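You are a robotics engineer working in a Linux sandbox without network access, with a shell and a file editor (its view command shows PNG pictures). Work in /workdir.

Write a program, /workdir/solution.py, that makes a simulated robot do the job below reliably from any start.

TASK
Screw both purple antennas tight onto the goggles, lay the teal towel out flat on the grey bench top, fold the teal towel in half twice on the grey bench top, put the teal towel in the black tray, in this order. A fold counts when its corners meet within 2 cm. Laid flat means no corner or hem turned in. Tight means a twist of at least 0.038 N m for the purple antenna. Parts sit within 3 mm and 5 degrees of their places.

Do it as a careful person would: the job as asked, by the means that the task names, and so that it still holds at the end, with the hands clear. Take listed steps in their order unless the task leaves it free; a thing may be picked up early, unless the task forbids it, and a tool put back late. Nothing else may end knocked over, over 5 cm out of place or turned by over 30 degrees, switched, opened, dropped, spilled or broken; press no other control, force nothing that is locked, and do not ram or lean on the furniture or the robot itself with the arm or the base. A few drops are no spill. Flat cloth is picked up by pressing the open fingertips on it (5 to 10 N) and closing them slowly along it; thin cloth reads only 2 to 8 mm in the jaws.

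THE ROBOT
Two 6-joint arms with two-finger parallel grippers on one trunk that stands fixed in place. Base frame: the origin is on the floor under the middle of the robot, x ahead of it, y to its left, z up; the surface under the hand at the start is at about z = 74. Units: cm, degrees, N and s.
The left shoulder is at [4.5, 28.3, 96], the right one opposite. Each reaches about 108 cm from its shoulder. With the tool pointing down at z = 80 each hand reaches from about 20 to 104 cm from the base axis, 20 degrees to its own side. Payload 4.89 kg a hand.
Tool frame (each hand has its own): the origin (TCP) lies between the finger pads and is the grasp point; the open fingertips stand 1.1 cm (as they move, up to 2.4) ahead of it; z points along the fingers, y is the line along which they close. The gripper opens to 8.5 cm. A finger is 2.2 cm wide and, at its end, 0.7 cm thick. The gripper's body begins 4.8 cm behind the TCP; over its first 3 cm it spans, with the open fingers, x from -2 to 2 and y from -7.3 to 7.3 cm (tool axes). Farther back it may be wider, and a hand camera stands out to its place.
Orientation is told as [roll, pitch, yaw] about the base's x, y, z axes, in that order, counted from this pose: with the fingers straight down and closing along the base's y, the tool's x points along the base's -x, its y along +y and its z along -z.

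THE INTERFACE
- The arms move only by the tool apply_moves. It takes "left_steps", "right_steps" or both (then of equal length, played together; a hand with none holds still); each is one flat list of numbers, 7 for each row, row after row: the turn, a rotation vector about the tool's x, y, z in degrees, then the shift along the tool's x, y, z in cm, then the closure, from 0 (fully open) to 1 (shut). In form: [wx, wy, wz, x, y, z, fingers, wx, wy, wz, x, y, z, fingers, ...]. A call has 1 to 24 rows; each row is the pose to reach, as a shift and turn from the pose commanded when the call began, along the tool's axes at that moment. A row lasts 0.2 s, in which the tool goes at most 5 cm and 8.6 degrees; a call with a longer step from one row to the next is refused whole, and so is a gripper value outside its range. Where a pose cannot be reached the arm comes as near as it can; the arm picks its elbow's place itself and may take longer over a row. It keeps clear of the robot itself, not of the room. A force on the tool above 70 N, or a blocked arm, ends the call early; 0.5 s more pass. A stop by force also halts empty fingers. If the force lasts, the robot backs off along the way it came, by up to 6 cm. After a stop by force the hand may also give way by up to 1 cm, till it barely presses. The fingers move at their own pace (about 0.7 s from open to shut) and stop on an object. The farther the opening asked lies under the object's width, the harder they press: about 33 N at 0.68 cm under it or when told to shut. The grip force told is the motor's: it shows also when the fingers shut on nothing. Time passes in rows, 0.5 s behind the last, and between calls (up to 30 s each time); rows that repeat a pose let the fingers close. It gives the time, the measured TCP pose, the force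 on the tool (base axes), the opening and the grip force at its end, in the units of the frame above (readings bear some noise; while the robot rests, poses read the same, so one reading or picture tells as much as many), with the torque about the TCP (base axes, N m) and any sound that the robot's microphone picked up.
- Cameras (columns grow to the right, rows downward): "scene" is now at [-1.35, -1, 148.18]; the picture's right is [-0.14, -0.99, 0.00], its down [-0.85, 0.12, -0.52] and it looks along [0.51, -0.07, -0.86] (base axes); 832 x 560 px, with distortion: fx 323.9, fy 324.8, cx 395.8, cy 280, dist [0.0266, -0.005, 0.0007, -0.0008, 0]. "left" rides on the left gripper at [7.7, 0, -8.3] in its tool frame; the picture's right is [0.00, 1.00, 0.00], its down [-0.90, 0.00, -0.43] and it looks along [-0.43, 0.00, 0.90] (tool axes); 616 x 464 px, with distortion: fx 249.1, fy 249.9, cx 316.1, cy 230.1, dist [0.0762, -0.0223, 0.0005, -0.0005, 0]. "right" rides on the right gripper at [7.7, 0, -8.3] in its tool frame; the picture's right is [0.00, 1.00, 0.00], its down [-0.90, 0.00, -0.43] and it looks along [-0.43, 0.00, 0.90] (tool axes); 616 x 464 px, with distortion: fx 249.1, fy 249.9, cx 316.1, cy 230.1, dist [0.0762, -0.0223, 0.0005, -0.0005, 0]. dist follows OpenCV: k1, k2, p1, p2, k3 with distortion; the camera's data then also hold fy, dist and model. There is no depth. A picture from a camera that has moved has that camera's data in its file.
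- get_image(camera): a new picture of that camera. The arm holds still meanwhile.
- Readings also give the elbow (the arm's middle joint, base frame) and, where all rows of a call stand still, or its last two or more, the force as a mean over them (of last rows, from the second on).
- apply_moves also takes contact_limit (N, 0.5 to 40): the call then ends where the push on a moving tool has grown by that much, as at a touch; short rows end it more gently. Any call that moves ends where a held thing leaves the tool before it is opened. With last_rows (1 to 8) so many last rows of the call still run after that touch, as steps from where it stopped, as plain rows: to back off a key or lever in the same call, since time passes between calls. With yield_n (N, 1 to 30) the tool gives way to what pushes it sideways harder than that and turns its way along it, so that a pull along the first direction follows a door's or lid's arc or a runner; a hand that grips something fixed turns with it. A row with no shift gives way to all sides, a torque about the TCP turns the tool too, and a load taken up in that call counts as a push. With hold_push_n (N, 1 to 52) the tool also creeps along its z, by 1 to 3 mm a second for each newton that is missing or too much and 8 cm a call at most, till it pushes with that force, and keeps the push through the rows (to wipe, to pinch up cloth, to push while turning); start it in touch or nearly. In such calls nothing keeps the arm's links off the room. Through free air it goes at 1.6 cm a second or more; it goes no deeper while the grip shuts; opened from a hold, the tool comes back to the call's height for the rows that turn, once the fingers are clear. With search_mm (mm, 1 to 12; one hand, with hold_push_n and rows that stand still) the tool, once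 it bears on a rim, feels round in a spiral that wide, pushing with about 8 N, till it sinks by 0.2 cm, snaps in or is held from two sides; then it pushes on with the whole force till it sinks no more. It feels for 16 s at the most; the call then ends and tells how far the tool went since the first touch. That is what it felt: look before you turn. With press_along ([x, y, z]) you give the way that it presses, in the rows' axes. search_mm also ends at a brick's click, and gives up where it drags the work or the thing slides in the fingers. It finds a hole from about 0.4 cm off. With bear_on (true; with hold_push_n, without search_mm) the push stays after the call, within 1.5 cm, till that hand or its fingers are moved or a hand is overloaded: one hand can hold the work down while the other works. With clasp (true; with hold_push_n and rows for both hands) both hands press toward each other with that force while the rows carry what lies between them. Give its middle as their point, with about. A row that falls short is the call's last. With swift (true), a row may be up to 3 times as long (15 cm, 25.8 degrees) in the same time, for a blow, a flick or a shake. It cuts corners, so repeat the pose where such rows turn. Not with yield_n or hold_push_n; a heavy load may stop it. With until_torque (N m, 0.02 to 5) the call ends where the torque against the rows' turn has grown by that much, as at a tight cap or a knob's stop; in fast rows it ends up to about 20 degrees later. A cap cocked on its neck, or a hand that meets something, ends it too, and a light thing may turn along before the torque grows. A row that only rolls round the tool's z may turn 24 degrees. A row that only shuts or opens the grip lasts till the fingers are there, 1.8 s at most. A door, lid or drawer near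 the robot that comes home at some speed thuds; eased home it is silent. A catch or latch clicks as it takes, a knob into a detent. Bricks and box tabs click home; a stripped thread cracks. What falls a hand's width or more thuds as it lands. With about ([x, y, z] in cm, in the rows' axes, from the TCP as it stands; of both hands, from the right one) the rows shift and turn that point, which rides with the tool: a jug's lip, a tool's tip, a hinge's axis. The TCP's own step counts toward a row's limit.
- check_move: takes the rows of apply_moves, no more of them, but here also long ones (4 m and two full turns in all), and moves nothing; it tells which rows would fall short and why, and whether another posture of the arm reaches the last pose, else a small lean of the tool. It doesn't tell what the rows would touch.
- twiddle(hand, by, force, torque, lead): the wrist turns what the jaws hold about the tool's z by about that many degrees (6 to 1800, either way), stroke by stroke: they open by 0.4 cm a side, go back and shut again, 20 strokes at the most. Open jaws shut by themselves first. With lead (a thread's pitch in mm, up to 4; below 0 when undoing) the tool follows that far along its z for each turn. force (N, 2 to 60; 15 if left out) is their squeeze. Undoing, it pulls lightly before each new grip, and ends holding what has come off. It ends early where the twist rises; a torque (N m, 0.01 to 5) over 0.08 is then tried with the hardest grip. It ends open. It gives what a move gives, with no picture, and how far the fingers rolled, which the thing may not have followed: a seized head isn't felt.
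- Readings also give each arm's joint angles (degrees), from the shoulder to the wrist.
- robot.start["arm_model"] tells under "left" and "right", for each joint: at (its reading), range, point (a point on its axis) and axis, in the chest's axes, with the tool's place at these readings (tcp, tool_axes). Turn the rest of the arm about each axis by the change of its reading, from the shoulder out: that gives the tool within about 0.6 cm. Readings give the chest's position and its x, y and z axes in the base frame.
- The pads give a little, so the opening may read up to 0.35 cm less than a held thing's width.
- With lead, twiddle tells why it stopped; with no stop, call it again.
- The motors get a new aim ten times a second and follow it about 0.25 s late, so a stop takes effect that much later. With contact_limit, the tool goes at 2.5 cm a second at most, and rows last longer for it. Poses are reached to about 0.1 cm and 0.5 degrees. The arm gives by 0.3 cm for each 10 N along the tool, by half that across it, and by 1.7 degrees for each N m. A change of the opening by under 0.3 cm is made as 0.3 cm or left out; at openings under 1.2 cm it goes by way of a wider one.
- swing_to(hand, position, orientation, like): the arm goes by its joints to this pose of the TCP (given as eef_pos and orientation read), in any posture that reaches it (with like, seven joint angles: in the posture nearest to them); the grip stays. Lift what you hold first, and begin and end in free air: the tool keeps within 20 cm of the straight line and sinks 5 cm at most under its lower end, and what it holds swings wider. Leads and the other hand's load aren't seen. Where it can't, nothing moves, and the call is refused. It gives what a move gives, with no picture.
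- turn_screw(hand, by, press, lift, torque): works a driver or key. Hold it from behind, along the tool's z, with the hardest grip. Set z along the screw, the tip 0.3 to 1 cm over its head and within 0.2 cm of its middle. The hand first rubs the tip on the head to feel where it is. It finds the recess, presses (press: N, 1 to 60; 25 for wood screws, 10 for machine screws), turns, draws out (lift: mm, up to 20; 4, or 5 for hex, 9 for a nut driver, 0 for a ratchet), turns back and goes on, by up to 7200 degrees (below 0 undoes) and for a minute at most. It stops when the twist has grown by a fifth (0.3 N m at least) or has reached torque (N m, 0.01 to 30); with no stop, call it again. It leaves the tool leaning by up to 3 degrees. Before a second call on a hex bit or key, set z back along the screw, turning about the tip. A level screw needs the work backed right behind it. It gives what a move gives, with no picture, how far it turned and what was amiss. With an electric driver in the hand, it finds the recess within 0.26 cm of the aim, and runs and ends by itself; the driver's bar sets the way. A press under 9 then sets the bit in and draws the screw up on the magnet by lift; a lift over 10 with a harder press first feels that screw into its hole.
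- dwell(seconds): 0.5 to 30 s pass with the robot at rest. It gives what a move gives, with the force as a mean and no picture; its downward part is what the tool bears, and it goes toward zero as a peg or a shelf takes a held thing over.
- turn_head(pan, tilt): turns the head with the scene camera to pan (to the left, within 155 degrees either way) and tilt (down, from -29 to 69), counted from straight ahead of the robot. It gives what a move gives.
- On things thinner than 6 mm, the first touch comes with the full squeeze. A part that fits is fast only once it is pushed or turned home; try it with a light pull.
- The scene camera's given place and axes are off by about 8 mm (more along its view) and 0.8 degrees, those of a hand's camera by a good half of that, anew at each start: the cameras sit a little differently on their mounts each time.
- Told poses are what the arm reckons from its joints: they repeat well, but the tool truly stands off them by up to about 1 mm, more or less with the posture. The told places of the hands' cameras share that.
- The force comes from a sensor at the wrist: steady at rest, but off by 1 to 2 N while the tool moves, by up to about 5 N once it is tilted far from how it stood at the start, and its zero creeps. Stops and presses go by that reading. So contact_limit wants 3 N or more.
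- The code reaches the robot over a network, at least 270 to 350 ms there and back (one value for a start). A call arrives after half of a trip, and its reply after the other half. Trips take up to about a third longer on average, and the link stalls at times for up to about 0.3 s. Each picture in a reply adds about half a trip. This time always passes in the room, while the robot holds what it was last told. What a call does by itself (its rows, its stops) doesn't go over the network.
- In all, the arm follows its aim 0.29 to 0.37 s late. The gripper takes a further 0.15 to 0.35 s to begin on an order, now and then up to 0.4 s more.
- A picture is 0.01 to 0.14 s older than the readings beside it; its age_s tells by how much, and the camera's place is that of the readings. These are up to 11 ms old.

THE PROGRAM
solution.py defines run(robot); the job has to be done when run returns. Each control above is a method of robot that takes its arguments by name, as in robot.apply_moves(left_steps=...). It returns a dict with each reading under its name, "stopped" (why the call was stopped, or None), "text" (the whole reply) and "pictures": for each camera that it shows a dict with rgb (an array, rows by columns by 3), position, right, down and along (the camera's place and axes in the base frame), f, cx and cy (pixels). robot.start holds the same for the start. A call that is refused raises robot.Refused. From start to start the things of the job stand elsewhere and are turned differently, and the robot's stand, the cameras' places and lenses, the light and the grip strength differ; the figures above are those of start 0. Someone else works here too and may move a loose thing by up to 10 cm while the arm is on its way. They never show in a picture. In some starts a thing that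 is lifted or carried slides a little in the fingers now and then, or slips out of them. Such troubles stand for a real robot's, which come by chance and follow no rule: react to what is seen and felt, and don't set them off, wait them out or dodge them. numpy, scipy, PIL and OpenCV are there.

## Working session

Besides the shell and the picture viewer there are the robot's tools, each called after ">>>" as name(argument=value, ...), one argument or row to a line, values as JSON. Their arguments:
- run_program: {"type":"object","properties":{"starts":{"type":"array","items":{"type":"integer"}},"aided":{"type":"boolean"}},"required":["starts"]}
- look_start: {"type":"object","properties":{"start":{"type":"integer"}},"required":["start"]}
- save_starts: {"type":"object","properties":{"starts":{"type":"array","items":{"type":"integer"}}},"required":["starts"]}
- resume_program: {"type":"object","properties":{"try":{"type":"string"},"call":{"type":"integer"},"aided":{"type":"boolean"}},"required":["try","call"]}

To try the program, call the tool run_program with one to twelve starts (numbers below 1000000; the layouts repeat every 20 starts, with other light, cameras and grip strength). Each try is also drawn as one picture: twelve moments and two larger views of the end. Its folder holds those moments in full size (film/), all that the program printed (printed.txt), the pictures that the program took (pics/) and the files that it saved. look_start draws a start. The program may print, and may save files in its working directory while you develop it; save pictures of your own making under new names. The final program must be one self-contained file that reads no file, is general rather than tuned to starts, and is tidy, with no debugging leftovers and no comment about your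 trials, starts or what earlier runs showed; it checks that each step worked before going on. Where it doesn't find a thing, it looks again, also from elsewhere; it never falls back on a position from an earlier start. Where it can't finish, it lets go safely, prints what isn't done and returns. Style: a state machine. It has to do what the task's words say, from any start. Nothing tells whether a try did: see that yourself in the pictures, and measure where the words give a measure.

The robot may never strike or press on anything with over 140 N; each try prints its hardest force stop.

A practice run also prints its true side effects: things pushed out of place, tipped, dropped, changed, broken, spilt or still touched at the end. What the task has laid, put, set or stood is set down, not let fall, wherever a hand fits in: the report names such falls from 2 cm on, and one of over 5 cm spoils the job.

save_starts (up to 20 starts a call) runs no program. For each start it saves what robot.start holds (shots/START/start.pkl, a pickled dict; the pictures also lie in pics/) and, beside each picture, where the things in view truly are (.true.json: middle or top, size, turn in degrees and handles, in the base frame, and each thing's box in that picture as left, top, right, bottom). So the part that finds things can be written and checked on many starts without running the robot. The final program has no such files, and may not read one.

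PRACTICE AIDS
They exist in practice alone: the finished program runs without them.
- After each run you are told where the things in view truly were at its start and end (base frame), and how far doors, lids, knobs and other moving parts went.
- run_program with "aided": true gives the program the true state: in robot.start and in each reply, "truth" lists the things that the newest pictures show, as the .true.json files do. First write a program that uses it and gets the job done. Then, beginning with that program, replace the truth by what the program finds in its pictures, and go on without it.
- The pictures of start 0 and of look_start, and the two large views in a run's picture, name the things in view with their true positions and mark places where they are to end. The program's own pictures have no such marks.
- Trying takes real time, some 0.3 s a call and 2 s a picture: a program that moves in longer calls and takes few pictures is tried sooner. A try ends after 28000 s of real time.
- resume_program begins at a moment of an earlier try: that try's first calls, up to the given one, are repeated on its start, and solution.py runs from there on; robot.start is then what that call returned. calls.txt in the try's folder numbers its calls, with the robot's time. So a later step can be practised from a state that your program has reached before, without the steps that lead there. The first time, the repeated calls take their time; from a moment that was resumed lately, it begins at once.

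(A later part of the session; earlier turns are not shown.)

```bash
cd /workdir && cat src/a_head.py src/b_view.py src/c_arms.py
```

```text
"""Screw two antennas onto video goggles, then spread, fold and stow a towel.

Lengths are in cm, angles in degrees, forces in N; places are in the base frame.
"""
import itertools

import cv2
import numpy as np
from scipy import ndimage, optimize, spatial
from scipy.spatial.transform import Rotation

LEFT, RIGHT = "left", "right"
HANDS = (LEFT, RIGHT)
SIDE = {LEFT: 1.0, RIGHT: -1.0}
UP = np.array([0.0, 0.0, 1.0])
FINGERS_DOWN = np.diag([-1.0, 1.0, -1.0])

# The gripper.
JAW_MAX = 8.5
PAD_HALF_WIDTH = 1.1
TIP_OPEN, TIP_SHUT = 1.1, 2.4
CAMERA_OUT = 7.7

# The arm: from the TCP to the wrist, the wrist's two offsets, and the two long links nearly stretched.
HAND_LENGTH, WRIST_BACK, WRIST_OFFSET, ARM_SPAN = 24.2, 10.0, 13.4, 80.0

# The things of the job.
TOWEL_LONG, TOWEL_SHORT, CLOTH = 43.8, 29.4, 0.3


class Setback(Exception):
    """A step did not work; the state machine decides how to go on."""


# ---------------------------------------------------------------- geometry

def wrap(angle, period=360.0):
    return (angle + period / 2) % period - period / 2


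def norm(v):
    return float(np.linalg.norm(v))


def unit(v):
    return np.asarray(v, float) / max(norm(v), 1e-9)


def azimuth(v):
    return float(np.degrees(np.arctan2(v[1], v[0])))


def heading(angle):
    return np.array([np.cos(np.radians(angle)), np.sin(np.radians(angle))])


def at(xy, z):
    return np.array([xy[0], xy[1], z], float)


def turn(axis, angle):
    return Rotation.from_rotvec(unit(axis) * angle, degrees=True).as_matrix()


def attitude(yaw=0.0, tilt=0.0, toward=0.0):
    """Tool axes: turned by yaw, the fingers tilted from straight down toward an azimuth."""
    return turn(at(heading(toward - 90.0), 0.0), tilt) @ turn(UP, yaw) @ FINGERS_DOWN


def split_attitude(axes):
    """The yaw and the tilt (a level rotation vector) that make up these tool axes."""
    axis = np.cross(UP, -axes[:, 2])
    tilt = unit(axis) * np.degrees(np.arctan2(norm(axis), -axes[2, 2]))
    level = Rotation.from_rotvec(-tilt, degrees=True).as_matrix() @ axes @ FINGERS_DOWN
    return azimuth(level[:, 0]), tilt


def tip_length(opening):
    """How far the fingertips stand ahead of the TCP."""
    return TIP_SHUT - (TIP_SHUT - TIP_OPEN) * (opening / JAW_MAX) ** 2.2


# ---------------------------------------------------------------- pictures

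# Each paint as a direction in the plane of (log R/G, log B/G), with the spread
# of that direction and the least strength that counts.
PAINTS = {
    "teal": (181.0, 13.0, 0.30),
    "purple": (61.0, 20.0, 0.40),
    "gold": (-77.0, 10.0, 0.38),
    "wood": (-57.0, 11.0, 0.24),
    "orange": (-40.0, 14.0, 0.50),
}


class View:
    """A picture with its camera; mount corrects the camera's told pose."""

    def __init__(self, picture, mount=None):
        self.rgb = picture["rgb"]
        self.lens = np.array([[picture["f"], 0, picture["cx"]],
                              [0, picture.get("fy", picture["f"]), picture["cy"]], [0, 0, 1.0]])
        self.dist = np.array(picture.get("dist", np.zeros(5)), float)
        told = np.column_stack([picture["right"], picture["down"], picture["along"]])
        self.axes = Rotation.from_matrix(told).as_matrix()
        self.position = np.array(picture["position"], float)
        if mount is not None:
            self.position = self.position + self.axes @ mount[:3]
            self.axes = self.axes @ Rotation.from_rotvec(mount[3:], degrees=True).as_matrix()
        smooth = cv2.GaussianBlur(self.rgb.astype(np.float32), (0, 0), 0.8) + 6.0
        self.light = smooth.mean(axis=2)
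        self.chroma = np.log(smooth[..., [0, 2]] / smooth[..., 1:2])
        grey = (np.linalg.norm(self.chroma, axis=2) < 0.25) & (self.light > 55) & (self.light < 235)
        self.grey = 120.0
        if grey.sum() > 2000:
            self.chroma -= np.median(self.chroma[grey], axis=0)
            self.grey = float(np.median(self.light[grey]))

    def pixels(self, in_camera):
        """Pixels of points given in the camera's own axes."""
        depth = np.maximum(in_camera[..., 2], 1e-3)
        x, y = in_camera[..., 0] / depth, in_camera[..., 1] / depth
        k1, k2, p1, p2, k3 = self.dist
        r2 = np.minimum(x * x + y * y, 3.5)
        gain = 1 + r2 * (k1 + r2 * (k2 + r2 * k3))
        u = x * gain + 2 * p1 * x * y + p2 * (r2 + 2 * x * x)
        v = y * gain + 2 * p2 * x * y + p1 * (r2 + 2 * y * y)
        return np.stack([u, v], axis=-1) * np.diag(self.lens)[:2] + self.lens[:2, 2]

    def project(self, points):
        return self.pixels((np.asarray(points, float) - self.position) @ self.axes)

    def rays(self, pixels):
        flat = cv2.undistortPoints(np.array(pixels, float).reshape(-1, 1, 2), self.lens, self.dist)
        return np.column_stack([flat.reshape(-1, 2), np.ones(len(flat))]) @ self.axes.T

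    def on_plane(self, pixels, z):
        """The places (x, y) at height z that these pixels show."""
        rays = self.rays(pixels)
        reach = (z - self.position[2]) / np.minimum(rays[:, 2:], -1e-3)
        return (self.position + rays * reach)[:, :2]

    def paint(self, name):
        direction, spread, least = PAINTS[name]
        a, b = self.chroma[..., 0], self.chroma[..., 1]
        off = np.abs(wrap(np.degrees(np.arctan2(b, a)) - direction))
        return (off < spread) & (np.hypot(a, b) > least) & (self.light > 0.2 * self.grey)

    def blobs(self, name, least):
        """The pixels (column, row) of each patch of a paint, the largest first."""
        mask = cv2.morphologyEx(self.paint(name).astype(np.uint8), cv2.MORPH_CLOSE, np.ones((3, 3), np.uint8))
        labels, count = ndimage.label(ndimage.binary_fill_holes(mask))
        sizes = np.bincount(labels.ravel())
        order = sorted((k for k in range(1, count + 1) if sizes[k] >= least), key=lambda k: -sizes[k])
        return [np.argwhere(labels == k)[:, ::-1].astype(float) for k in order]


def sample(image, pixels):
    """Values of an image between its pixels."""
    return ndimage.map_coordinates(image, [pixels[..., 1], pixels[..., 0]], order=1, mode="nearest")


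def pad_outline(opening):
    """Points on the rims of the two open pads, with the way out of the pad, in the tool frame."""
    points, outward = [], []
    for y in (-opening / 2, opening / 2):
        for x in np.linspace(-0.75, 0.75, 10):
            points.append((x, y, TIP_OPEN))
            outward.append((0, 0, 1))
        for z in np.linspace(TIP_OPEN - 3.3, TIP_OPEN - 0.5, 10):
            points += [(-PAD_HALF_WIDTH, y, z), (PAD_HALF_WIDTH, y, z)]
            outward += [(-1, 0, 0), (1, 0, 0)]
    return np.array(points, float), np.array(outward, float)


def fit_mount(view, tcp, axes, opening):
    """The hand camera's mounting error (shift, turn) from where it sees the pads; also the fit's contrast."""
    points, outward = pad_outline(opening)
    rim = (points @ axes.T + tcp - view.position) @ view.axes
    beyond = rim + 0.01 * outward @ axes.T @ view.axes
    along = view.pixels(rim + 0.01 * np.cross(outward, (0, 1, 0)) @ axes.T @ view.axes) - view.pixels(rim)
    normal = np.stack([-along[:, 1], along[:, 0]], axis=1) / np.linalg.norm(along, axis=1, keepdims=True)
    normal *= np.sign(np.sum(normal * (view.pixels(beyond) - view.pixels(rim)), axis=1))[:, None]

    def contrast(pixels, image, step):
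        inside, outside = sample(image, pixels - step * normal), sample(image, pixels + step * normal)
        return (outside - inside) / (outside + inside)

    steps = np.arange(-1.5, 1.51, 0.1)
    shifts = np.stack(np.meshgrid(steps[3:-3], steps[3:-3], steps, indexing="ij"), axis=-1).reshape(-1, 3)
    scores = np.minimum(contrast(view.pixels(rim - shifts[:, None]), view.light, 2.5), 0.3).mean(axis=1)
    mount = np.concatenate([shifts[np.argmax(scores)], np.zeros(3)])

    def seen(m):
        return view.pixels((rim - m[:3]) @ Rotation.from_rotvec(m[3:], degrees=True).as_matrix())

    offsets = np.arange(-4.0, 4.01, 0.1)
    for _ in range(2):
        probes = seen(mount) + offsets[:, None, None] * normal
        slope = sample(view.light, probes + normal) - sample(view.light, probes - normal)
        edges = probes[np.argmax(slope, axis=0), np.arange(len(rim))]
        mount = optimize.least_squares(
            lambda m: np.concatenate([np.sum((seen(m) - edges) * normal, axis=1) / 0.3, m[3:] / (0.15, 0.15, 0.5)]),
            mount, loss="soft_l1").x
    misfit = np.abs(np.sum((seen(mount) - edges) * normal, axis=1))
    return mount, float(np.mean(misfit < 0.8))



# ---------------------------------------------------------------- the arms

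class Pose:
    """A place and attitude of a TCP, with the jaws' opening."""

    def __init__(self, position, axes, opening):
        self.position, self.axes, self.opening = np.array(position, float), axes, float(opening)

    def but(self, position=None, axes=None, opening=None, shift=(0, 0, 0)):
        return Pose((self.position if position is None else np.array(position, float)) + shift,
                    self.axes if axes is None else axes, self.opening if opening is None else opening)


class Arms:
    """Moves the two hands between poses of the base frame and takes their pictures."""

    def __init__(self, robot):
        self.robot = robot
        self.reading = robot.dwell(seconds=0.5)
        self.aim = {hand: self.measured(hand) for hand in HANDS}
        self.mount = {}
        self.root = {hand: np.array([6.0, 42.0 * SIDE[hand], 0.0]) + self.reading["chest position"] for hand in HANDS}

    def measured(self, hand, opening=None):
        axes = Rotation.from_euler("xyz", self.reading[hand + "_orientation"], degrees=True).as_matrix()
        return Pose(self.reading[hand + "_eef_pos"], axes @ FINGERS_DOWN,
                    min(self.width(hand), JAW_MAX) if opening is None else opening)

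    def width(self, hand):
        return self.reading[hand + "_gripper_width"]

    def force(self, hand):
        return np.array(self.reading[hand + "_ft_force"], float)

    def yaw(self, hand):
        return split_attitude(self.aim[hand].axes)[0]

    def facing(self, hand, position):
        """The yaw at which the wrist stands in the middle of its range."""
        out = position[:2] - self.root[hand][:2]
        return azimuth(out) + SIDE[hand] * np.degrees(np.arcsin(min(1.0, WRIST_OFFSET / norm(out))))

    def wrist_turn(self, hand, position, yaw):
        return wrap(yaw - self.facing(hand, position))

    def easier_yaw(self, hand, place, yaw, later_place=None, later_turn=0.0):
        """The yaw or its opposite, whichever leaves the wrist more room here and after a later turn."""
        swing = 0.0 if later_place is None else wrap(self.facing(hand, later_place) - self.facing(hand, place))

        def strain(choice):
            now = self.wrist_turn(hand, place, choice)
            return max(abs(now), abs(now + later_turn - swing))

        return min((yaw, yaw + 180.0), key=strain)

    def reaches(self, hand, position, axes=FINGERS_DOWN):
        wrist = position - HAND_LENGTH * axes[:, 2]
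        across = at(heading(self.facing(hand, wrist) + 90.0), 0.0)
        wrist = wrist + WRIST_BACK * unit(np.cross(across, axes[:, 2])) + SIDE[hand] * WRIST_OFFSET * across
        return norm(wrist - self.root[hand]) < ARM_SPAN

    def upright(self, hand, position, yaw, opening):
        """A pose with the fingers down, or leaning outward as little as the arm's reach demands."""
        position = np.array(position, float)
        for tilt in range(0, 65, 5):
            axes = attitude(yaw, tilt, self.facing(hand, position))
            if self.reaches(hand, position, axes):
                return Pose(position, axes, opening)
        raise Setback("a place is out of reach")

    def paths(self, goals, step, least=1):
        """Rows that lead the hands through their poses in step, the wrists staying within their range."""
        goals = {hand: goal if isinstance(goal, list) else [goal] for hand, goal in goals.items()}
        rows, last = {hand: [] for hand in goals}, dict(self.aim)
        for k in range(max(map(len, goals.values()))):
            legs, count = {}, least
            for hand, poses in goals.items():
                goal = poses[min(k, len(poses) - 1)]
                start, end = self.coordinates(hand, last[hand]), self.coordinates(hand, goal)
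                legs[hand], last[hand] = (start, end - start), goal
                shift, rotation = norm((end - start)[:3]), norm((end - start)[3:6])
                only_rolls = len(goals) == 1 and norm((end - start)[:5]) < 1e-6
                count = max(count, int(np.ceil(max(shift / step, rotation / (22.0 if only_rolls else 7.6)))))
            for hand, (start, change) in legs.items():
                for q in start + change * np.arange(1, count + 1)[:, None] / count:
                    lean = Rotation.from_rotvec([q[3], q[4], 0], degrees=True).as_matrix()
                    rows[hand].append(Pose(q[:3], lean @ attitude(q[5]), q[6] if least > 1 else last[hand].opening))
        return rows

    def coordinates(self, hand, pose):
        yaw, tilt = split_attitude(pose.axes)
        yaw = self.facing(hand, pose.position) + self.wrist_turn(hand, pose.position, yaw)
        return np.concatenate([pose.position, tilt[:2], [yaw, pose.opening]])

    def numbers(self, hand, rows):
        base, flat = self.aim[hand], []
        for row in rows:
            flat += [*Rotation.from_matrix(base.axes.T @ row.axes).as_rotvec(degrees=True),
                     *(base.axes.T @ (row.position - base.position)), np.clip(1 - row.opening / JAW_MAX, 0, 1)]
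        return [float(value) for value in flat]

    def note(self, reply, hands=()):
        """Take in a reply; the named hands are aimed anew at where they stand."""
        self.reading = reply
        for hand in hands:
            self.aim[hand] = self.measured(hand, self.aim[hand].opening)
        return reply

    def rest(self, seconds=0.5, hands=()):
        self.note(self.robot.dwell(seconds=seconds), hands)

    def miss(self, hand, pose):
        """How far the hand stands from a pose: cm, degrees."""
        now = self.measured(hand)
        return np.array([norm(now.position - pose.position),
                         np.degrees(Rotation.from_matrix(now.axes.T @ pose.axes).magnitude())])

    def play(self, rows, **options):
        """Play the hands' rows together; returns why they ended early, or None."""
        length = len(next(iter(rows.values())))
        size = int(np.ceil(length / np.ceil(length / 24)))
        for first in range(0, length, size):
            part = {hand: poses[first:first + size] for hand, poses in rows.items()}
            steps = {hand + "_steps": self.numbers(hand, poses) for hand, poses in part.items()}
            self.reading = reply = self.robot.apply_moves(**steps, **options)
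            self.aim.update({hand: poses[-1] for hand, poses in part.items()})
            stopped = reply["stopped"]
            if stopped or "hold_push_n" in options:
                self.note(reply, part)
            elif any(np.any(self.miss(hand, self.aim[hand]) > (1.2, 4.0)) for hand in part):
                self.note(reply, part)
                stopped = "the arm fell short"
            if stopped:
                log("STOP", stopped[:140], reply["text"][:0 if "left the tool" in stopped else 900].replace("\n", " | "))  # dev
                return stopped
        return None

    def move(self, goals, step=4.5):
        """Move through free air; goals maps each hand to a pose or a list of poses."""
        stopped = self.play(self.paths(goals, step))
        if stopped:
            raise Setback("a move was stopped: " + stopped)

    def settle(self, goals):
        """Stand at these poses exactly, whatever the last touch left in the arms' aim."""
        for _ in range(3):
            off = [hand for hand, pose in goals.items() if np.any(self.miss(hand, pose) > (0.12, 0.6))]
            if not off:
                return
            self.rest(hands=off)
            self.move({hand: goals[hand] for hand in off})

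    def jaws(self, openings, rows=1, **options):
        goals = {hand: self.aim[hand].but(opening=width) for hand, width in openings.items()}
        return self.play(self.paths(goals, 1.0, least=rows), **options)

    def view(self, camera):
        return View(self.robot.get_image(camera=camera)["pictures"][camera], self.mount.get(camera))
```

```bash
cd /workdir && cat src/d_cloth.py dev/util.py dev/build.sh
```

```text
# ---------------------------------------------------------------- seeing the towel

class Corner:
    """A tip of the towel's outline, with the way into the cloth."""

    def __init__(self, tip, inward, angle=90.0):
        self.tip, self.inward, self.angle = np.array(tip, float), unit(inward), angle


class Towel:
    """What one picture shows of the towel as it lies at a height."""

    SPACING = 0.1

    def __init__(self, view, z):
        self.view, self.z = view, z
        paint = cv2.morphologyEx(view.paint("teal").astype(np.uint8), cv2.MORPH_CLOSE, np.ones((3, 3), np.uint8))
        paint = cv2.GaussianBlur(cv2.morphologyEx(paint, cv2.MORPH_OPEN, np.ones((3, 3), np.uint8)) * 255, (0, 0), 0.9)
        fine = cv2.resize(paint, None, fx=3, fy=3, interpolation=cv2.INTER_LINEAR) > 175
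        contours = cv2.findContours(fine.astype(np.uint8), cv2.RETR_EXTERNAL, cv2.CHAIN_APPROX_NONE)[0]
        contours = [c for c in contours if cv2.contourArea(c) > 2000]
        if not contours:
            raise Setback("the towel is not in view")
        pixels = (max(contours, key=cv2.contourArea)[:, 0] - 1.0) / 3
        self.whole = bool(np.all(pixels > 2) and np.all(pixels < np.array(paint.shape[::-1]) - 3))
        ring = view.on_plane(pixels, z)
        self.area = cv2.contourArea(ring.astype(np.float32), oriented=True)
        if self.area < 0:
            ring, self.area = ring[::-1], -self.area
        ring = ndimage.gaussian_filter1d(ring, 2.0, axis=0, mode="wrap")
        arc = np.concatenate([[0], np.cumsum(np.minimum(np.linalg.norm(np.diff(ring, axis=0), axis=1), 2.0))])
        even = np.arange(0, arc[-1], self.SPACING)
        self.ring = np.column_stack([np.interp(even, arc, ring[:, 0]), np.interp(even, arc, ring[:, 1])])
        self.middle = (self.ring.min(axis=0) + self.ring.max(axis=0)) / 2

    def distance(self, points):
        """How far points lie from the outline."""
        return spatial.cKDTree(self.ring).query(points)[0]

    def corners(self, chord=4.0):
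        """The outline's outward corners."""
        count = int(chord / self.SPACING)
        ahead, behind = np.roll(self.ring, -count, axis=0) - self.ring, np.roll(self.ring, count, axis=0) - self.ring
        first = np.degrees(np.arctan2(ahead[:, 1], ahead[:, 0]))
        angle = (np.degrees(np.arctan2(behind[:, 1], behind[:, 0])) - first) % 360
        sharpest = angle == ndimage.minimum_filter1d(angle, 2 * count + 1, mode="wrap")
        return [Corner(self.ring[k], heading(first[k] + angle[k] / 2), angle[k])
                for k in np.flatnonzero(sharpest & (angle < 135))]

    def corner_near(self, expected, within=3.0):
        """The tip that points the same way as an expected corner and lies near it."""
        offsets = self.ring - expected.tip
        near = offsets[np.linalg.norm(offsets, axis=1) < within + 3.0]
        if len(near) > 20:
            across = heading(azimuth(expected.inward) + 90)
            depth = near @ expected.inward
            cap = near[depth < depth.min() + 1.2] @ across
            tip = expected.tip + depth.min() * expected.inward + (cap.min() + cap.max()) / 2 * across
            if norm(tip - expected.tip) < within and np.ptp(cap) < 7.0:
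                return Corner(tip, expected.inward, expected.angle)
        raise Setback("a corner of the towel is not where it was")

    def frame(self):
        """The corners, anticlockwise, of the four straight sides that fit the outline best."""
        box = cv2.boxPoints(cv2.minAreaRect(self.ring.astype(np.float32))).astype(float)
        if cv2.contourArea(box.astype(np.float32), oriented=True) < 0:
            box = box[::-1]
        lines = []
        for start, end in zip(box, np.roll(box, -1, axis=0)):
            along, inward = unit(end - start), heading(azimuth(end - start) + 90)
            run, depth = (self.ring - start) @ along / norm(end - start), (self.ring - start) @ inward
            side = (run > 0.15) & (run < 0.85) & (depth < 4.0)
            slope, gap = np.polyfit(run[side], depth[side], 1) if side.sum() > 20 else (0.0, 0.0)
            lines.append((start + gap * inward, end - start + slope * inward))
        return np.array([p + u * np.linalg.solve(np.column_stack([u, -v]), q - p)[0]
                         for (p, u), (q, v) in zip(lines[-1:] + lines[:-1], lines)])

    def misfit(self, frame):
        """How far the outline strays from a frame at the worst, corners included."""
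        border = frame.astype(np.float32)
        stray = max(abs(cv2.pointPolygonTest(border, tuple(map(float, p)), True)) for p in self.ring[::5])
        return max(stray, self.distance(frame).max() - 0.3)

    def shade(self, places):
        """How much darker the cloth is at these places than around them."""
        brightness = np.log(self.view.light)
        points = np.concatenate([places, np.full(places.shape[:-1] + (1,), self.z)], axis=-1)
        return sample(ndimage.gaussian_filter(brightness, 4.0) - brightness, self.view.project(points))

    def hem_shows(self, start, end):
        """The share of a line along which a hem shows, as the outline or as a shadow on cloth below."""
        line = start + np.linspace(0.1, 0.9, 40)[:, None] * (end - start)
        strip = line[:, None] + np.linspace(-2.8, 2.8, 29)[:, None] * heading(azimuth(end - start) + 90)
        inside = self.distance(strip) > 0.8
        return float(np.mean(((self.shade(strip) * inside).max(axis=1) > 0.03) | (self.distance(line) < 1.6)))

    def creased(self, frame, margin=2.2):
        """The area within a frame, away from its sides, that the shadows of hems and creases cover."""
        first, second = frame[1] - frame[0], frame[3] - frame[0]
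        a, b = np.meshgrid(*(np.arange(margin, norm(side) - margin, 0.25) / norm(side) for side in (first, second)))
        places = frame[0] + a[..., None] * first + b[..., None] * second
        places += (a * b)[..., None] * (frame[2] - frame[1] - second)
        return float(np.sum(self.shade(places) > 0.04)) * 0.25 ** 2

    def lies_as(self, short, long, slack):
        """Whether the outline is that of a smooth rectangle of this size."""
        frame = self.frame()
        sides = np.sort(sides_of(frame))
        return bool(np.all(np.abs(sides - (short, short, long, long)) < 2 * slack) and self.misfit(frame) < slack)

    def lies_flat(self):
        return (self.lies_as(TOWEL_SHORT, TOWEL_LONG, 1.4) and self.area > 0.95 * TOWEL_SHORT * TOWEL_LONG
                and self.creased(self.frame()) < 2.0)

    def soundest_hem(self):
        """Of a nearly open towel, the corners of the long side that is least cut short."""
        frame = self.frame()
        corners = [corner_of(frame, k) for k in range(4)]
        for corner in corners:
            corner.tip = self.ring[np.argmin(self.ring @ corner.inward)]
        gaps = np.maximum(self.distance(frame), 1.3)
        k = min(range(4), key=lambda k: max(gaps[k], gaps[(k + 1) % 4])
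                + 0.5 * abs(norm(corners[k].tip - corners[(k + 1) % 4].tip) - TOWEL_LONG))
        return corners[k], corners[(k + 1) % 4]

    def long_hems(self):
        """Pairs of corners that a long hem joins, the cloth to the left of the way from first to second."""
        corners, hems = self.corners(), []
        for first, second in itertools.permutations(corners, 2):
            way = azimuth(second.tip - first.tip)
            leans = wrap(azimuth(first.inward) - way), wrap(way + 180 - azimuth(second.inward))
            fits = abs(norm(second.tip - first.tip) - TOWEL_LONG) < 3.5 and all(-5 < lean < 75 for lean in leans)
            if fits and any(c.angle > 75 and abs(lean - c.angle / 2) < 14 for c, lean in zip((first, second), leans)):
                hems.append((self.hem_shows(first.tip, second.tip), first, second))
        return sorted(hems, key=lambda hem: -hem[0])


def sides_of(frame):
    return np.linalg.norm(np.roll(frame, -1, axis=0) - frame, axis=1)


def corner_of(frame, k):
    return Corner(frame[k % 4], unit(frame[(k + 1) % 4] - frame[k % 4]) + unit(frame[(k - 1) % 4] - frame[k % 4]))


def right_end(frame, length):
    """The index of the frame's corner that begins its right-hand end, an end between sides of this length."""
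    ends = [k for k in range(4) if abs(sides_of(frame)[k - 1] - length) < 3.5]
    return min(ends, key=lambda k: frame[k, 1] + frame[(k + 1) % 4, 1])

# ---- dev helpers
import pickle, os
def things(r, name):
    return [o for o in r.get("truth", []) if o["name"] == name]
def log(*a):
    with open("log.txt", "a") as f: print(*a, file=f)
def brief(A, h):
    r = A.reading
    return "t %.1f %s %s F %s w %.2f gf %.1f %s" % (r["t"], r[h + "_eef_pos"], r[h + "_orientation"], r[h + "_ft_force"], r[h + "_gripper_width"], r[h + "_grasp_force"], (r["stopped"] or "")[:150])
def tw(A):
    t = things(A.reading, "teal towel")
    return (t[0]["own_corners"], t[0]["lies_open"], t[0]["top_z"]) if t else None
def calib(A, h):
    A.note(A.robot.dwell(seconds=0.5)); p = A.measured(h)
    A.mount[h], q = fit_mount(A.view(h), p.position, p.axes, A.width(h)); log("mount", h, A.mount[h].round(2), q)
class TrueSite:
    def __init__(self, s0):
        b = things(s0, "grey bench top")[0]["top"]; self.z = 74.0; pts = []
        for o in things(s0, "video goggles") + things(s0, "antenna holder"):
            u = heading(o["yaw"]); v = heading(o["yaw"] + 90)
            pts += [np.array(o["centre"][:2]) + o["size"][0] / 2 * np.cos(a) * u + o["size"][1] / 2 * np.sin(a) * v for a in np.linspace(0, 6.28, 40)]
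        self.obstacles = np.array(pts); self.front = b[0] - 34.2; self.back = b[0] + 34.2; self.near = max(b[0] - 34.2 + 3.5, 37.0); self.right = self.obstacles[:, 1].max() + 10
        self.tray = np.array([b[0] - 16, b[1] - 67.8]); self.tray_heading = 0.0
        self.parking = {LEFT: (42, 50), RIGHT: (45, min(-28, self.right - 35))}
    def clearance(self, p):
        return np.linalg.norm(self.obstacles - p, axis=1).min()
def corners_now(A): return np.array(tw(A)[0])
class Rep:
    def __init__(s, A, origin, way, across):
        c = corners_now(A); s.A, s.o, s.w, s.a = A, origin, way, across
        u = (c[:, :2] - origin) @ way; i = np.argsort(-u); lo = sorted(i[:2], key=lambda k: c[k, 2]); hi = sorted(i[2:], key=lambda k: -c[k, 2])
        s.order = [lo[0], lo[1], hi[0], hi[1]]
    def __call__(s, name):
        c = corners_now(s.A); log(name, " ".join("%s(%.1f %.1f %.1f)" % (n, (c[i, :2] - s.o) @ s.w, (c[i, :2] - s.o) @ s.a, c[i, 2] - 74) for n, i in zip("CDBA", s.order)), "max %.1f" % spatial.distance.pdist(c[:, :2]).max(), tw(s.A)[1:], "F %.1f" % norm(s.A.force(LEFT)))
class Rep2:
    def __init__(s, A, layers):
        c = corners_now(A); s.A = A; i = np.argsort(-c[:, 1]); key = (lambda k: c[k, 0]) if layers == 1 else (lambda k: c[k, 2])
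        s.order = sorted(i[:2], key=key) + sorted(i[2:], key=key); s.names = ("Ln", "Lf", "Rn", "Rf") if layers == 1 else "CDAB"
        if layers == 2 and hasattr(A, "low"): s.order = sorted(i[:2], key=lambda k: k not in A.low) + sorted(i[2:], key=lambda k: k not in A.low)
    def __call__(s, name, origin=None):
        c = corners_now(s.A); o = c[:, :2].mean(axis=0) if origin is None else origin
        if name == "HANG" and s.names != "CDAB": s.A.low = list(np.argsort(c[:, 0])[:2])
        log(name, " ".join("%s(%.1f %.1f %.1f)" % (n, *(c[i, :2] - o), c[i, 2] - 74) for n, i in zip(s.names, s.order)), "m%.1f" % spatial.distance.pdist(c[:, :2]).max(), tw(s.A)[1:])
LAYOUTS = [[31.5, -10.3], [41.7, -35.2], [49.7, -9.7], [45.1, -24.2], [49.9, -23.1], [35.6, -13.6], [35.1, -13.2], [40.3, -16.4], [43.9, -14.4], [41.3, -12.8], [47.6, -18.3], [46.4, -28.5], [30.9, -9.5], [43.9, -18.8], [49.6, -26.7], [31.9, -14.1], [39.0, -25.7], [35.4, -25.6], [53.7, -29.3], [55.5, -4.1]]
def layout(s0): return int(np.argmin(np.linalg.norm(np.array(LAYOUTS) - things(s0, 'video goggles')[0]['centre'][:2], axis=1)))
#!/bin/bash
# build.sh experiment.py... : library + dev helpers + experiment
cd /workdir; cat src/[a-y]_*.py dev/util.py $(for f in "$@"; do echo dev/$f; done) > solution.py; python3 -m py_compile solution.py; date
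```

```bash
cd /workdir && cat src/g_towel.py
```

```text
# ---------------------------------------------------------------- handling the towel

def fingertips_at(spot, axes, opening, order=None):
    """The pose whose lowest fingertip edge stands at a spot; order is the opening asked, if another."""
    edge = -PAD_HALF_WIDTH * np.sign(axes[2, 0]) * (abs(axes[2, 0]) > 0.1)
    return Pose(spot - axes @ (edge, 0.0, tip_length(opening)), axes, opening if order is None else order)


class TowelWork:
    """Pinches, hangs, lays, folds and stows the towel in the free lane of the bench."""

    FOLD_X = 52.0   # Nearer than this, a leaning hand's arm meets the trunk.

    def __init__(self, arms, site):
        self.arms, self.site = arms, site
        self.span, self.yaws = 0.0, {}

    def height(self, clearance):
        """The TCP's height at which shut fingertips stand this far over the bench."""
        return self.site.z + TIP_SHUT + clearance

    def shut_at(self, hand, place, clearance, yaw):
        return self.arms.upright(hand, at(place, self.height(clearance)), yaw, 0.0)

    def park(self, hand):
        return {hand: Pose(at(self.site.parking[hand], self.site.z + 30), attitude(), JAW_MAX)}

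    def look(self, place, height=38.0, hand=LEFT):
        """See the whole towel from above."""
        for _ in range(3):
            above = self.arms.upright(hand, at(place - (3.0, 0.0), self.site.z + height), 0.0, JAW_MAX)
            self.arms.move({hand: above, **self.park(RIGHT if hand == LEFT else LEFT)})
            towel = Towel(self.arms.view(hand), self.site.z + CLOTH)
            if towel.whole and norm(towel.middle - place) < 12.0:
                break
            place = towel.middle
        log("LOOK", towel.middle.round(1), tw(self.arms))  # dev
        return towel

    def holds(self, hand):
        return self.arms.aim[hand].opening < 0.1 < self.arms.width(hand)

    def confirm(self, hands):
        if not all(self.holds(hand) for hand in hands):
            raise Setback("the towel is not in the fingers")

    # Pinching.

    def press(self, places, axes, opening, thickness, push=6.5):
        """Set the open fingertips down at these places till they bear; returns the spots they then aim at."""
        arms = self.arms
        spots = {hand: at(place, self.site.z + thickness) for hand, place in places.items()}

        def descend(rise):
            rows = arms.paths({hand: fingertips_at(spots[hand] + rise * UP, axes[hand], opening) for hand in spots}, 3.0)
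            if arms.play({hand: poses + poses[-1:] * 2 for hand, poses in rows.items()}):
                raise Setback("the fingers met something on their way down")
            return {hand: arms.force(hand)[2] for hand in spots}

        arms.move({hand: fingertips_at(spots[hand] + 9.0 * UP, axes[hand], opening) for hand in spots})
        free = descend(4.0)
        for _ in range(8):
            lacking = {hand: push - force + free[hand] for hand, force in descend(0.0).items()}
            log("  press", ["%.2f %.1f" % (spots[h][2] - 74, push - lacking[h]) for h in spots])  # dev
            if all(-3.5 < lack < 1.8 for lack in lacking.values()):
                return spots
            for hand, lack in lacking.items():
                spots[hand] = spots[hand] - np.clip(0.05 * lack, -1.0, 0.4) * UP
        raise Setback("the fingers found no footing")

    def gather(self, spots, axes, opening):
        """Shut the pressed fingers slowly, drawing back as they lengthen, and lift what they have gathered."""
        arms = self.arms
        for _ in range(4):
            widths = [*np.arange(max(map(arms.width, spots)) - 0.45, 1.2, -0.45), *[0.0] * 5]
            rolls = [0.1 * (-1) ** k for k in range(len(widths) - 1)] + [0.0]
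            if not arms.play({hand: [fingertips_at(spot, axes[hand] @ turn(UP, roll), before, width)
                                     for before, width, roll in zip([opening] + widths, widths, rolls)]
                              for hand, spot in spots.items()}):
                break
        for _ in range(3):
            if not arms.play({hand: [arms.aim[hand].but(shift=rise * UP, opening=0.0) for rise in (1.0, 2.5)]
                              for hand in spots}):
                break
        arms.note(arms.reading, list(spots))

    def pinch(self, corners, yaws, layers, bite, leans=None):
        """Look at each corner from close by and pinch it up; a hand that misses tries again."""
        arms, corners, leans = self.arms, dict(corners), leans or {}
        opening = min(2 * bite + 3.8, JAW_MAX)
        for attempt in range(3):
            hands = [hand for hand in corners if not self.holds(hand)]
            if not hands:
                break
            if attempt:
                self.release(hands)
            arms.move({hand: arms.upright(hand, at(corners[hand].tip + corners[hand].inward, self.site.z + 13),
                                          yaws[hand], opening) for hand in hands})
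            places, axes = {}, {}
            for hand in hands:
                corner = Towel(arms.view(hand), self.site.z + layers * CLOTH).corner_near(corners[hand], 4.0)
                depth = bite + 0.3 * (corner.angle < 75) + 0.2 * (hand in leans) + 0.5 * attempt
                corners[hand], places[hand] = corner, corner.tip + depth * corner.inward
                axes[hand] = attitude(yaws[hand], leans.get(hand, 0.0), yaws[hand])
            self.gather(self.press(places, axes, opening, (layers - 1) * CLOTH), axes, opening)
            for h in hands: c = corners[h]; d = min(np.array(tw(arms)[0]) - arms.aim[h].position, key=norm); log("PQ", h, attempt, layers, bite, "ang %.0f w %.2f along %.1f lat %.1f z %.1f" % (c.angle, arms.width(h), d[:2] @ c.inward, np.cross(c.inward, d[:2]), d[2]), "t", arms.reading["t"])  # dev
        self.confirm(corners)
        return corners

    def release(self, hands):
        self.arms.jaws(dict.fromkeys(hands, 4.5), rows=3)
        self.arms.move({hand: self.arms.aim[hand].but(shift=12 * UP) for hand in hands})

    # Carrying with both hands.

    def link_hands(self):
        """From now on both hands keep their span and turn with the line between them."""
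        _, line, self.span = self.line()
        self.yaws = {hand: self.arms.yaw(hand) - line for hand in HANDS}

    def line(self):
        """The middle between the hands, the azimuth from the right to the left one, and their span."""
        left, right = (self.arms.aim[hand].position for hand in HANDS)
        return (left + right) / 2, azimuth(left - right), norm((left - right)[:2])

    def tauten(self, length, stride=0.5):
        """Part the hands until the hem between them is just straight."""
        arms, pulls = self.arms, []
        middle, line, span = self.line()
        for self.span in np.arange(min(span, length - 0.5) - 0.2, length + 0.3, stride):
            self.carry([(middle[:2], middle[2] - self.height(0.0), line)])
            pulls.append((arms.force(RIGHT) - arms.force(LEFT))[:2] @ heading(line) / 2)
            if pulls[-1] > min(pulls) + 1.0:
                self.span -= 0.4
                break
        log("TAUT", "%.1f -> %.1f" % (span, self.span), np.round(pulls, 1), [arms.width(h) for h in HANDS])  # dev

    def carry(self, stations, step=3.5):
        """Lead the linked hands through stations: their middle (x, y), their clearance, their line's azimuth."""
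        middle, line, _ = self.line()
        last, goals = np.append(middle, line), {hand: [] for hand in HANDS}
        for place, clearance, line in stations:
            station = np.array([*place, self.height(clearance), last[3] + wrap(line - last[3])])
            for q in np.linspace(last, station, 2 + int(abs(station[3] - last[3]) / 15))[1:]:
                for hand in HANDS:
                    position = q[:3] + at(SIDE[hand] * self.span / 2 * heading(q[3]), 0.0)
                    goals[hand].append(self.arms.upright(hand, position, q[3] + self.yaws[hand], 0.0))
            last = station
        self.arms.move(goals, step)
        self.confirm(HANDS)

    def take_edge(self, corners, later_middle):
        """Pinch two corners that will hang side by side, the right hand's on the right."""
        turning = wrap(90.0 - azimuth(corners[LEFT].tip - corners[RIGHT].tip))
        half = norm(corners[LEFT].tip - corners[RIGHT].tip) / 2
        yaws = {}
        for hand, corner in corners.items():
            later = later_middle + (0.0, SIDE[hand] * half)
            yaws[hand] = azimuth(corner.inward)
            if abs(self.arms.wrist_turn(hand, later, yaws[hand] + turning)) > 110:
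                yaws[hand] = self.arms.easier_yaw(hand, corner.tip, yaws[hand], later, turning)
        self.pinch(corners, yaws, 1, 0.6)
        self.link_hands()

    # Spreading.

    def free_corner(self, towel):
        """The most corner-like tip of a heap that the left hand can take without touching anything else."""
        def merit(corner):
            return min(self.site.clearance(corner.tip), 12.0) - abs(corner.angle - 85.0) / 15.0

        corners = [corner for corner in towel.corners()
                   if self.arms.reaches(LEFT, at(corner.tip, self.height(3.0))) and self.site.clearance(corner.tip) > 5.0]
        if not corners:
            raise Setback("no corner of the towel can be reached")
        return max(corners, key=merit)

    def draw_out(self, corner, layers, bite):
        """Hang the towel from a corner and lay it along the lane; returns its far end and how far off that is."""
        arms, site = self.arms, self.site
        start, lane = np.array([site.near + 2.0, site.right - 3.0]), 68.0
        way = heading(lane)
        turning = wrap(lane + 180.0 - azimuth(corner.inward))
        yaw = arms.easier_yaw(LEFT, corner.tip, azimuth(corner.inward), start + 30 * way, turning)
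        corner = self.pinch({LEFT: corner}, {LEFT: yaw}, layers, bite)[LEFT]
        arms.move({LEFT: [self.shut_at(LEFT, corner.tip + (0.0, 4.0), 24.0, yaw),
                          self.shut_at(LEFT, start + 6 * way, 50.0, yaw + turning),
                          self.shut_at(LEFT, start, 56.0, yaw + turning)]})
        self.confirm([LEFT])
        arms.move({LEFT: [self.shut_at(LEFT, start + run * way, clearance, yaw + turning)
                          for run, clearance in ((16.0, 49.0), (32.0, 37.0), (62.0, 7.0), (68.0, 2.0))]}, step=4.0)
        self.confirm([LEFT])
        arms.move({RIGHT: arms.upright(RIGHT, at(start + 18 * way, site.z + 24.0), lane, JAW_MAX)})
        towel, held = Towel(arms.view(RIGHT), site.z + CLOTH), arms.aim[LEFT].position[:2]
        tail = max(towel.corners(), key=lambda c: norm(c.tip - held), default=None)
        if tail is None:
            raise Setback("the towel's far end is not in view")
        log("TAIL", tail.tip.round(1), "%.0f %.0f len %.1f" % (tail.angle, azimuth(tail.inward), norm(tail.tip - held)), tw(arms))  # dev
        return tail, norm(tail.tip - held)

    def lay_diagonal(self, tail):
        """With one corner in the left hand, take the opposite one and lay the towel out between them."""
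        arms, site = self.arms, self.site
        self.pinch({RIGHT: tail}, {RIGHT: azimuth(tail.inward)}, 1, 0.8)
        self.link_hands()
        end = np.array([site.near + 1.0, site.right])
        line = next((line for line in range(90, 55, -5)
                     if arms.reaches(RIGHT, at(end + (TOWEL_SHORT + 1) * heading(line - 56), self.height(2.0)))), 60)
        middle, back = end + 25 * heading(line), heading(line - 90)
        self.carry([(middle + 16 * back, 27.0, line), (middle + 32 * back, 25.0, line)], step=4.5)
        self.tauten(np.hypot(TOWEL_LONG, TOWEL_SHORT) - 1.5, 1.2)
        self.carry([(middle + run * back, clearance, line) for run, clearance in ((25, 19), (6, 4), (0, 0.7))])
        self.release(HANDS)

    def open_heap(self, towel):
        """Work from any tip of a heap to two opposite corners, and lay the towel out between those."""
        corner = self.free_corner(towel)
        for attempt in range(3):
            if attempt:
                self.release([LEFT])
                self.arms.move(self.park(RIGHT))
            corner, length = self.draw_out(corner, *((1, 0.8) if attempt else (2, 1.5)))
            if length > (45.0 if attempt else 48.0):
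                break
        self.lay_diagonal(corner)

    def lay_flat(self, first, second):
        """Hang the towel from the corners of a long hem and draw it onto the bench."""
        site = self.site
        outward = first.tip[1] < second.tip[1]
        corners = {RIGHT: first, LEFT: second} if outward else {LEFT: first, RIGHT: second}
        way = np.array([1.0 if outward else -1.0, 0.0])
        end = np.array([site.near, site.right]) + (TOWEL_SHORT if outward else 1.0, TOWEL_LONG / 2)
        start = end - (TOWEL_SHORT + 9) * way
        self.take_edge(corners, start)
        middle, line, _ = self.line()
        self.carry([(middle[:2], 12.0, line), (start + 8 * way, TOWEL_SHORT + 6, 90), (start, TOWEL_SHORT + 2, 90)], 4.5)
        self.tauten(TOWEL_LONG)
        self.carry([(start + 12 * way, TOWEL_SHORT - 4, 90), (end - 5 * way, 4.0, 90), (end, 0.5, 90)], step=3.0)
        self.release(HANDS)

    def smooth(self, first, second):
        """Set the fingertips down inside the two corners of a long hem and draw the hem straight."""
        corners = dict(zip((RIGHT, LEFT), sorted((first, second), key=lambda corner: corner.tip[1])))
        hem = corners[LEFT].tip - corners[RIGHT].tip
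        stroke = at(unit(hem), 0.0) * (max(TOWEL_LONG - norm(hem), 0.0) / 2 + 0.6)
        axes = dict.fromkeys(HANDS, attitude(azimuth(hem) - 90.0))
        spots = self.press({hand: c.tip + 3.2 * c.inward for hand, c in corners.items()}, axes, 1.5, CLOTH, 4.0)
        self.arms.move({hand: [fingertips_at(spots[hand] + SIDE[hand] * stroke + rise * UP, axes[hand], 1.5)
                               for rise in (0.0, 1.0)] for hand in HANDS}, step=0.4)
        self.arms.move({hand: self.arms.aim[hand].but(shift=10 * UP) for hand in HANDS})

    # Folding.

    def fold(self, frame, length, layers):
        """Pinch up the line that halves the sides of this length, let both halves hang and draw them onto the bench."""
        arms, site = self.arms, self.site
        k = right_end(frame, length)
        near, far = (frame[k] + frame[k - 1]) / 2, (frame[(k + 1) % 4] + frame[(k + 2) % 4]) / 2
        across = azimuth(far - near)
        bites = (1.8, 1.8) if layers == 1 else P["bites"]
        near, far = near + bites[0] * heading(across), far - bites[1] * heading(across)
        reachable = [lean for lean in range(0, 5 if layers == 1 else 45, 5)
                     if arms.reaches(RIGHT, at(far, site.z + 13.0), attitude(0.0, lean, across))]
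        if reachable or layers > 1:
            places = {LEFT: near, RIGHT: far}
            axes = {LEFT: attitude(across), RIGHT: attitude(across + 180.0, min(reachable, default=45), across)}
        else:
            places, axes = {LEFT: far, RIGHT: near}, dict.fromkeys(HANDS, attitude(across))
        upper = heading(across + (90.0 if places[LEFT] is near else -90.0))
        places = {hand: place + P["shift"][layers - 1] * upper for hand, place in places.items()}
        self.rep = rep = Rep2(arms, layers); rep("START", (near + far) / 2); log("  swap", not reachable, reachable[:1], (far - near).round(1))  # dev
        self.gather(self.press(places, axes, JAW_MAX, (2 * layers - 1) * CLOTH), axes, JAW_MAX)
        log("  widths", [arms.width(h) for h in HANDS])  # dev
        self.confirm(HANDS)
        self.link_hands()
        middle, line, _ = self.line()
        hanging = length / 2 - 3.0
        end, ahead = np.array([self.FOLD_X, max(site.right + TOWEL_SHORT / 2, 12.0)]), np.array([1.0, 0.0])
        self.carry([(middle[:2], hanging + 4.0, line), (end + 12 * ahead, hanging + 5.0, 90)])
        rep("HANG")  # dev
        lean = P["lean"][layers - 1]
        axes = {hand: attitude(arms.yaw(hand), lean, 0.0) for hand in HANDS}
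        for stations in ([(26.0, hanging + 2.5)], P["path"][layers - 1]):
            arms.move({hand: [Pose(at(end + (run, SIDE[hand] * self.span / 2), site.z + rise) - TIP_SHUT * axes[hand][:, 2],
                                   axes[hand], 0.0) for run, rise in stations] for hand in HANDS}, step=2.5)
            self.confirm(HANDS)
        rep("LAID")  # dev
        arms.jaws(dict.fromkeys(HANDS, 3.0), rows=3)
        arms.move({hand: [arms.aim[hand].but(shift=-4.5 * axes[hand][:, 2]), self.shut_at(hand, arms.aim[hand].position, 14.0, arms.yaw(hand)).but(opening=3.0)]
                   for hand in HANDS}, step=2.5)
        rep("FOLD%d" % layers)  # dev
        return end + length / 4 * ahead

    # Stowing.

    def stow(self, frame):
        """Pinch a ridge through all layers beside the four corners, carry the towel by it and draw it into the tray."""
        arms, site = self.arms, self.site
        k = int(np.argmax(frame @ (1.0, -1.0)))
        short_side, long_side = sorted((frame[(k + 1) % 4] - frame[k], frame[k - 1] - frame[k]), key=norm)
        grip = frame[k] + 2.0 * unit(long_side) + (1.8 + JAW_MAX / 2) * unit(short_side)
        turning, length = wrap(site.tray_heading + 180.0 - azimuth(long_side)), norm(long_side)
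        end = site.tray + turn(UP, turning)[:2, :2] @ (grip - frame.mean(axis=0))
        trail = heading(site.tray_heading + 180.0)
        start = end + (length - 6.0) * trail
        yaw = arms.easier_yaw(RIGHT, grip, azimuth(long_side), end, turning)
        arms.move(self.park(LEFT))
        axes = {RIGHT: attitude(yaw)}
        self.gather(self.press({RIGHT: grip}, axes, JAW_MAX, 5 * CLOTH), axes, JAW_MAX)
        log("  width", arms.width(RIGHT)); self.rep("SGRIP")  # dev
        self.confirm([RIGHT])
        arms.move({RIGHT: [self.shut_at(RIGHT, grip + 0.3 * long_side, 0.6 * length, yaw),
                           self.shut_at(RIGHT, grip + 0.5 * long_side, length + 12, yaw),
                           self.shut_at(RIGHT, start, length + 12, yaw + turning),
                           self.shut_at(RIGHT, start, length + 1, yaw + turning)]}, step=3.5)
        self.confirm([RIGHT])
        arms.move({RIGHT: [self.shut_at(RIGHT, place, clearance, yaw + turning) for place, clearance
                           in ((start - 6 * trail, length - 7), *[(end + a * trail, b) for a, b in P["stow"]])]}, step=2.5)
        self.rep("STOWED")  # dev
        widths = [*np.arange(1.3, JAW_MAX, 0.6), JAW_MAX, JAW_MAX]
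        arms.play({RIGHT: [fingertips_at(at(end, site.z + P["sink"]), attitude(yaw + turning), before, width)
                           for before, width in zip([0.0, 0.0] + widths, widths)]})
        arms.move({RIGHT: arms.aim[RIGHT].but(shift=14 * UP)})
        self.rep("FREE")  # dev
```

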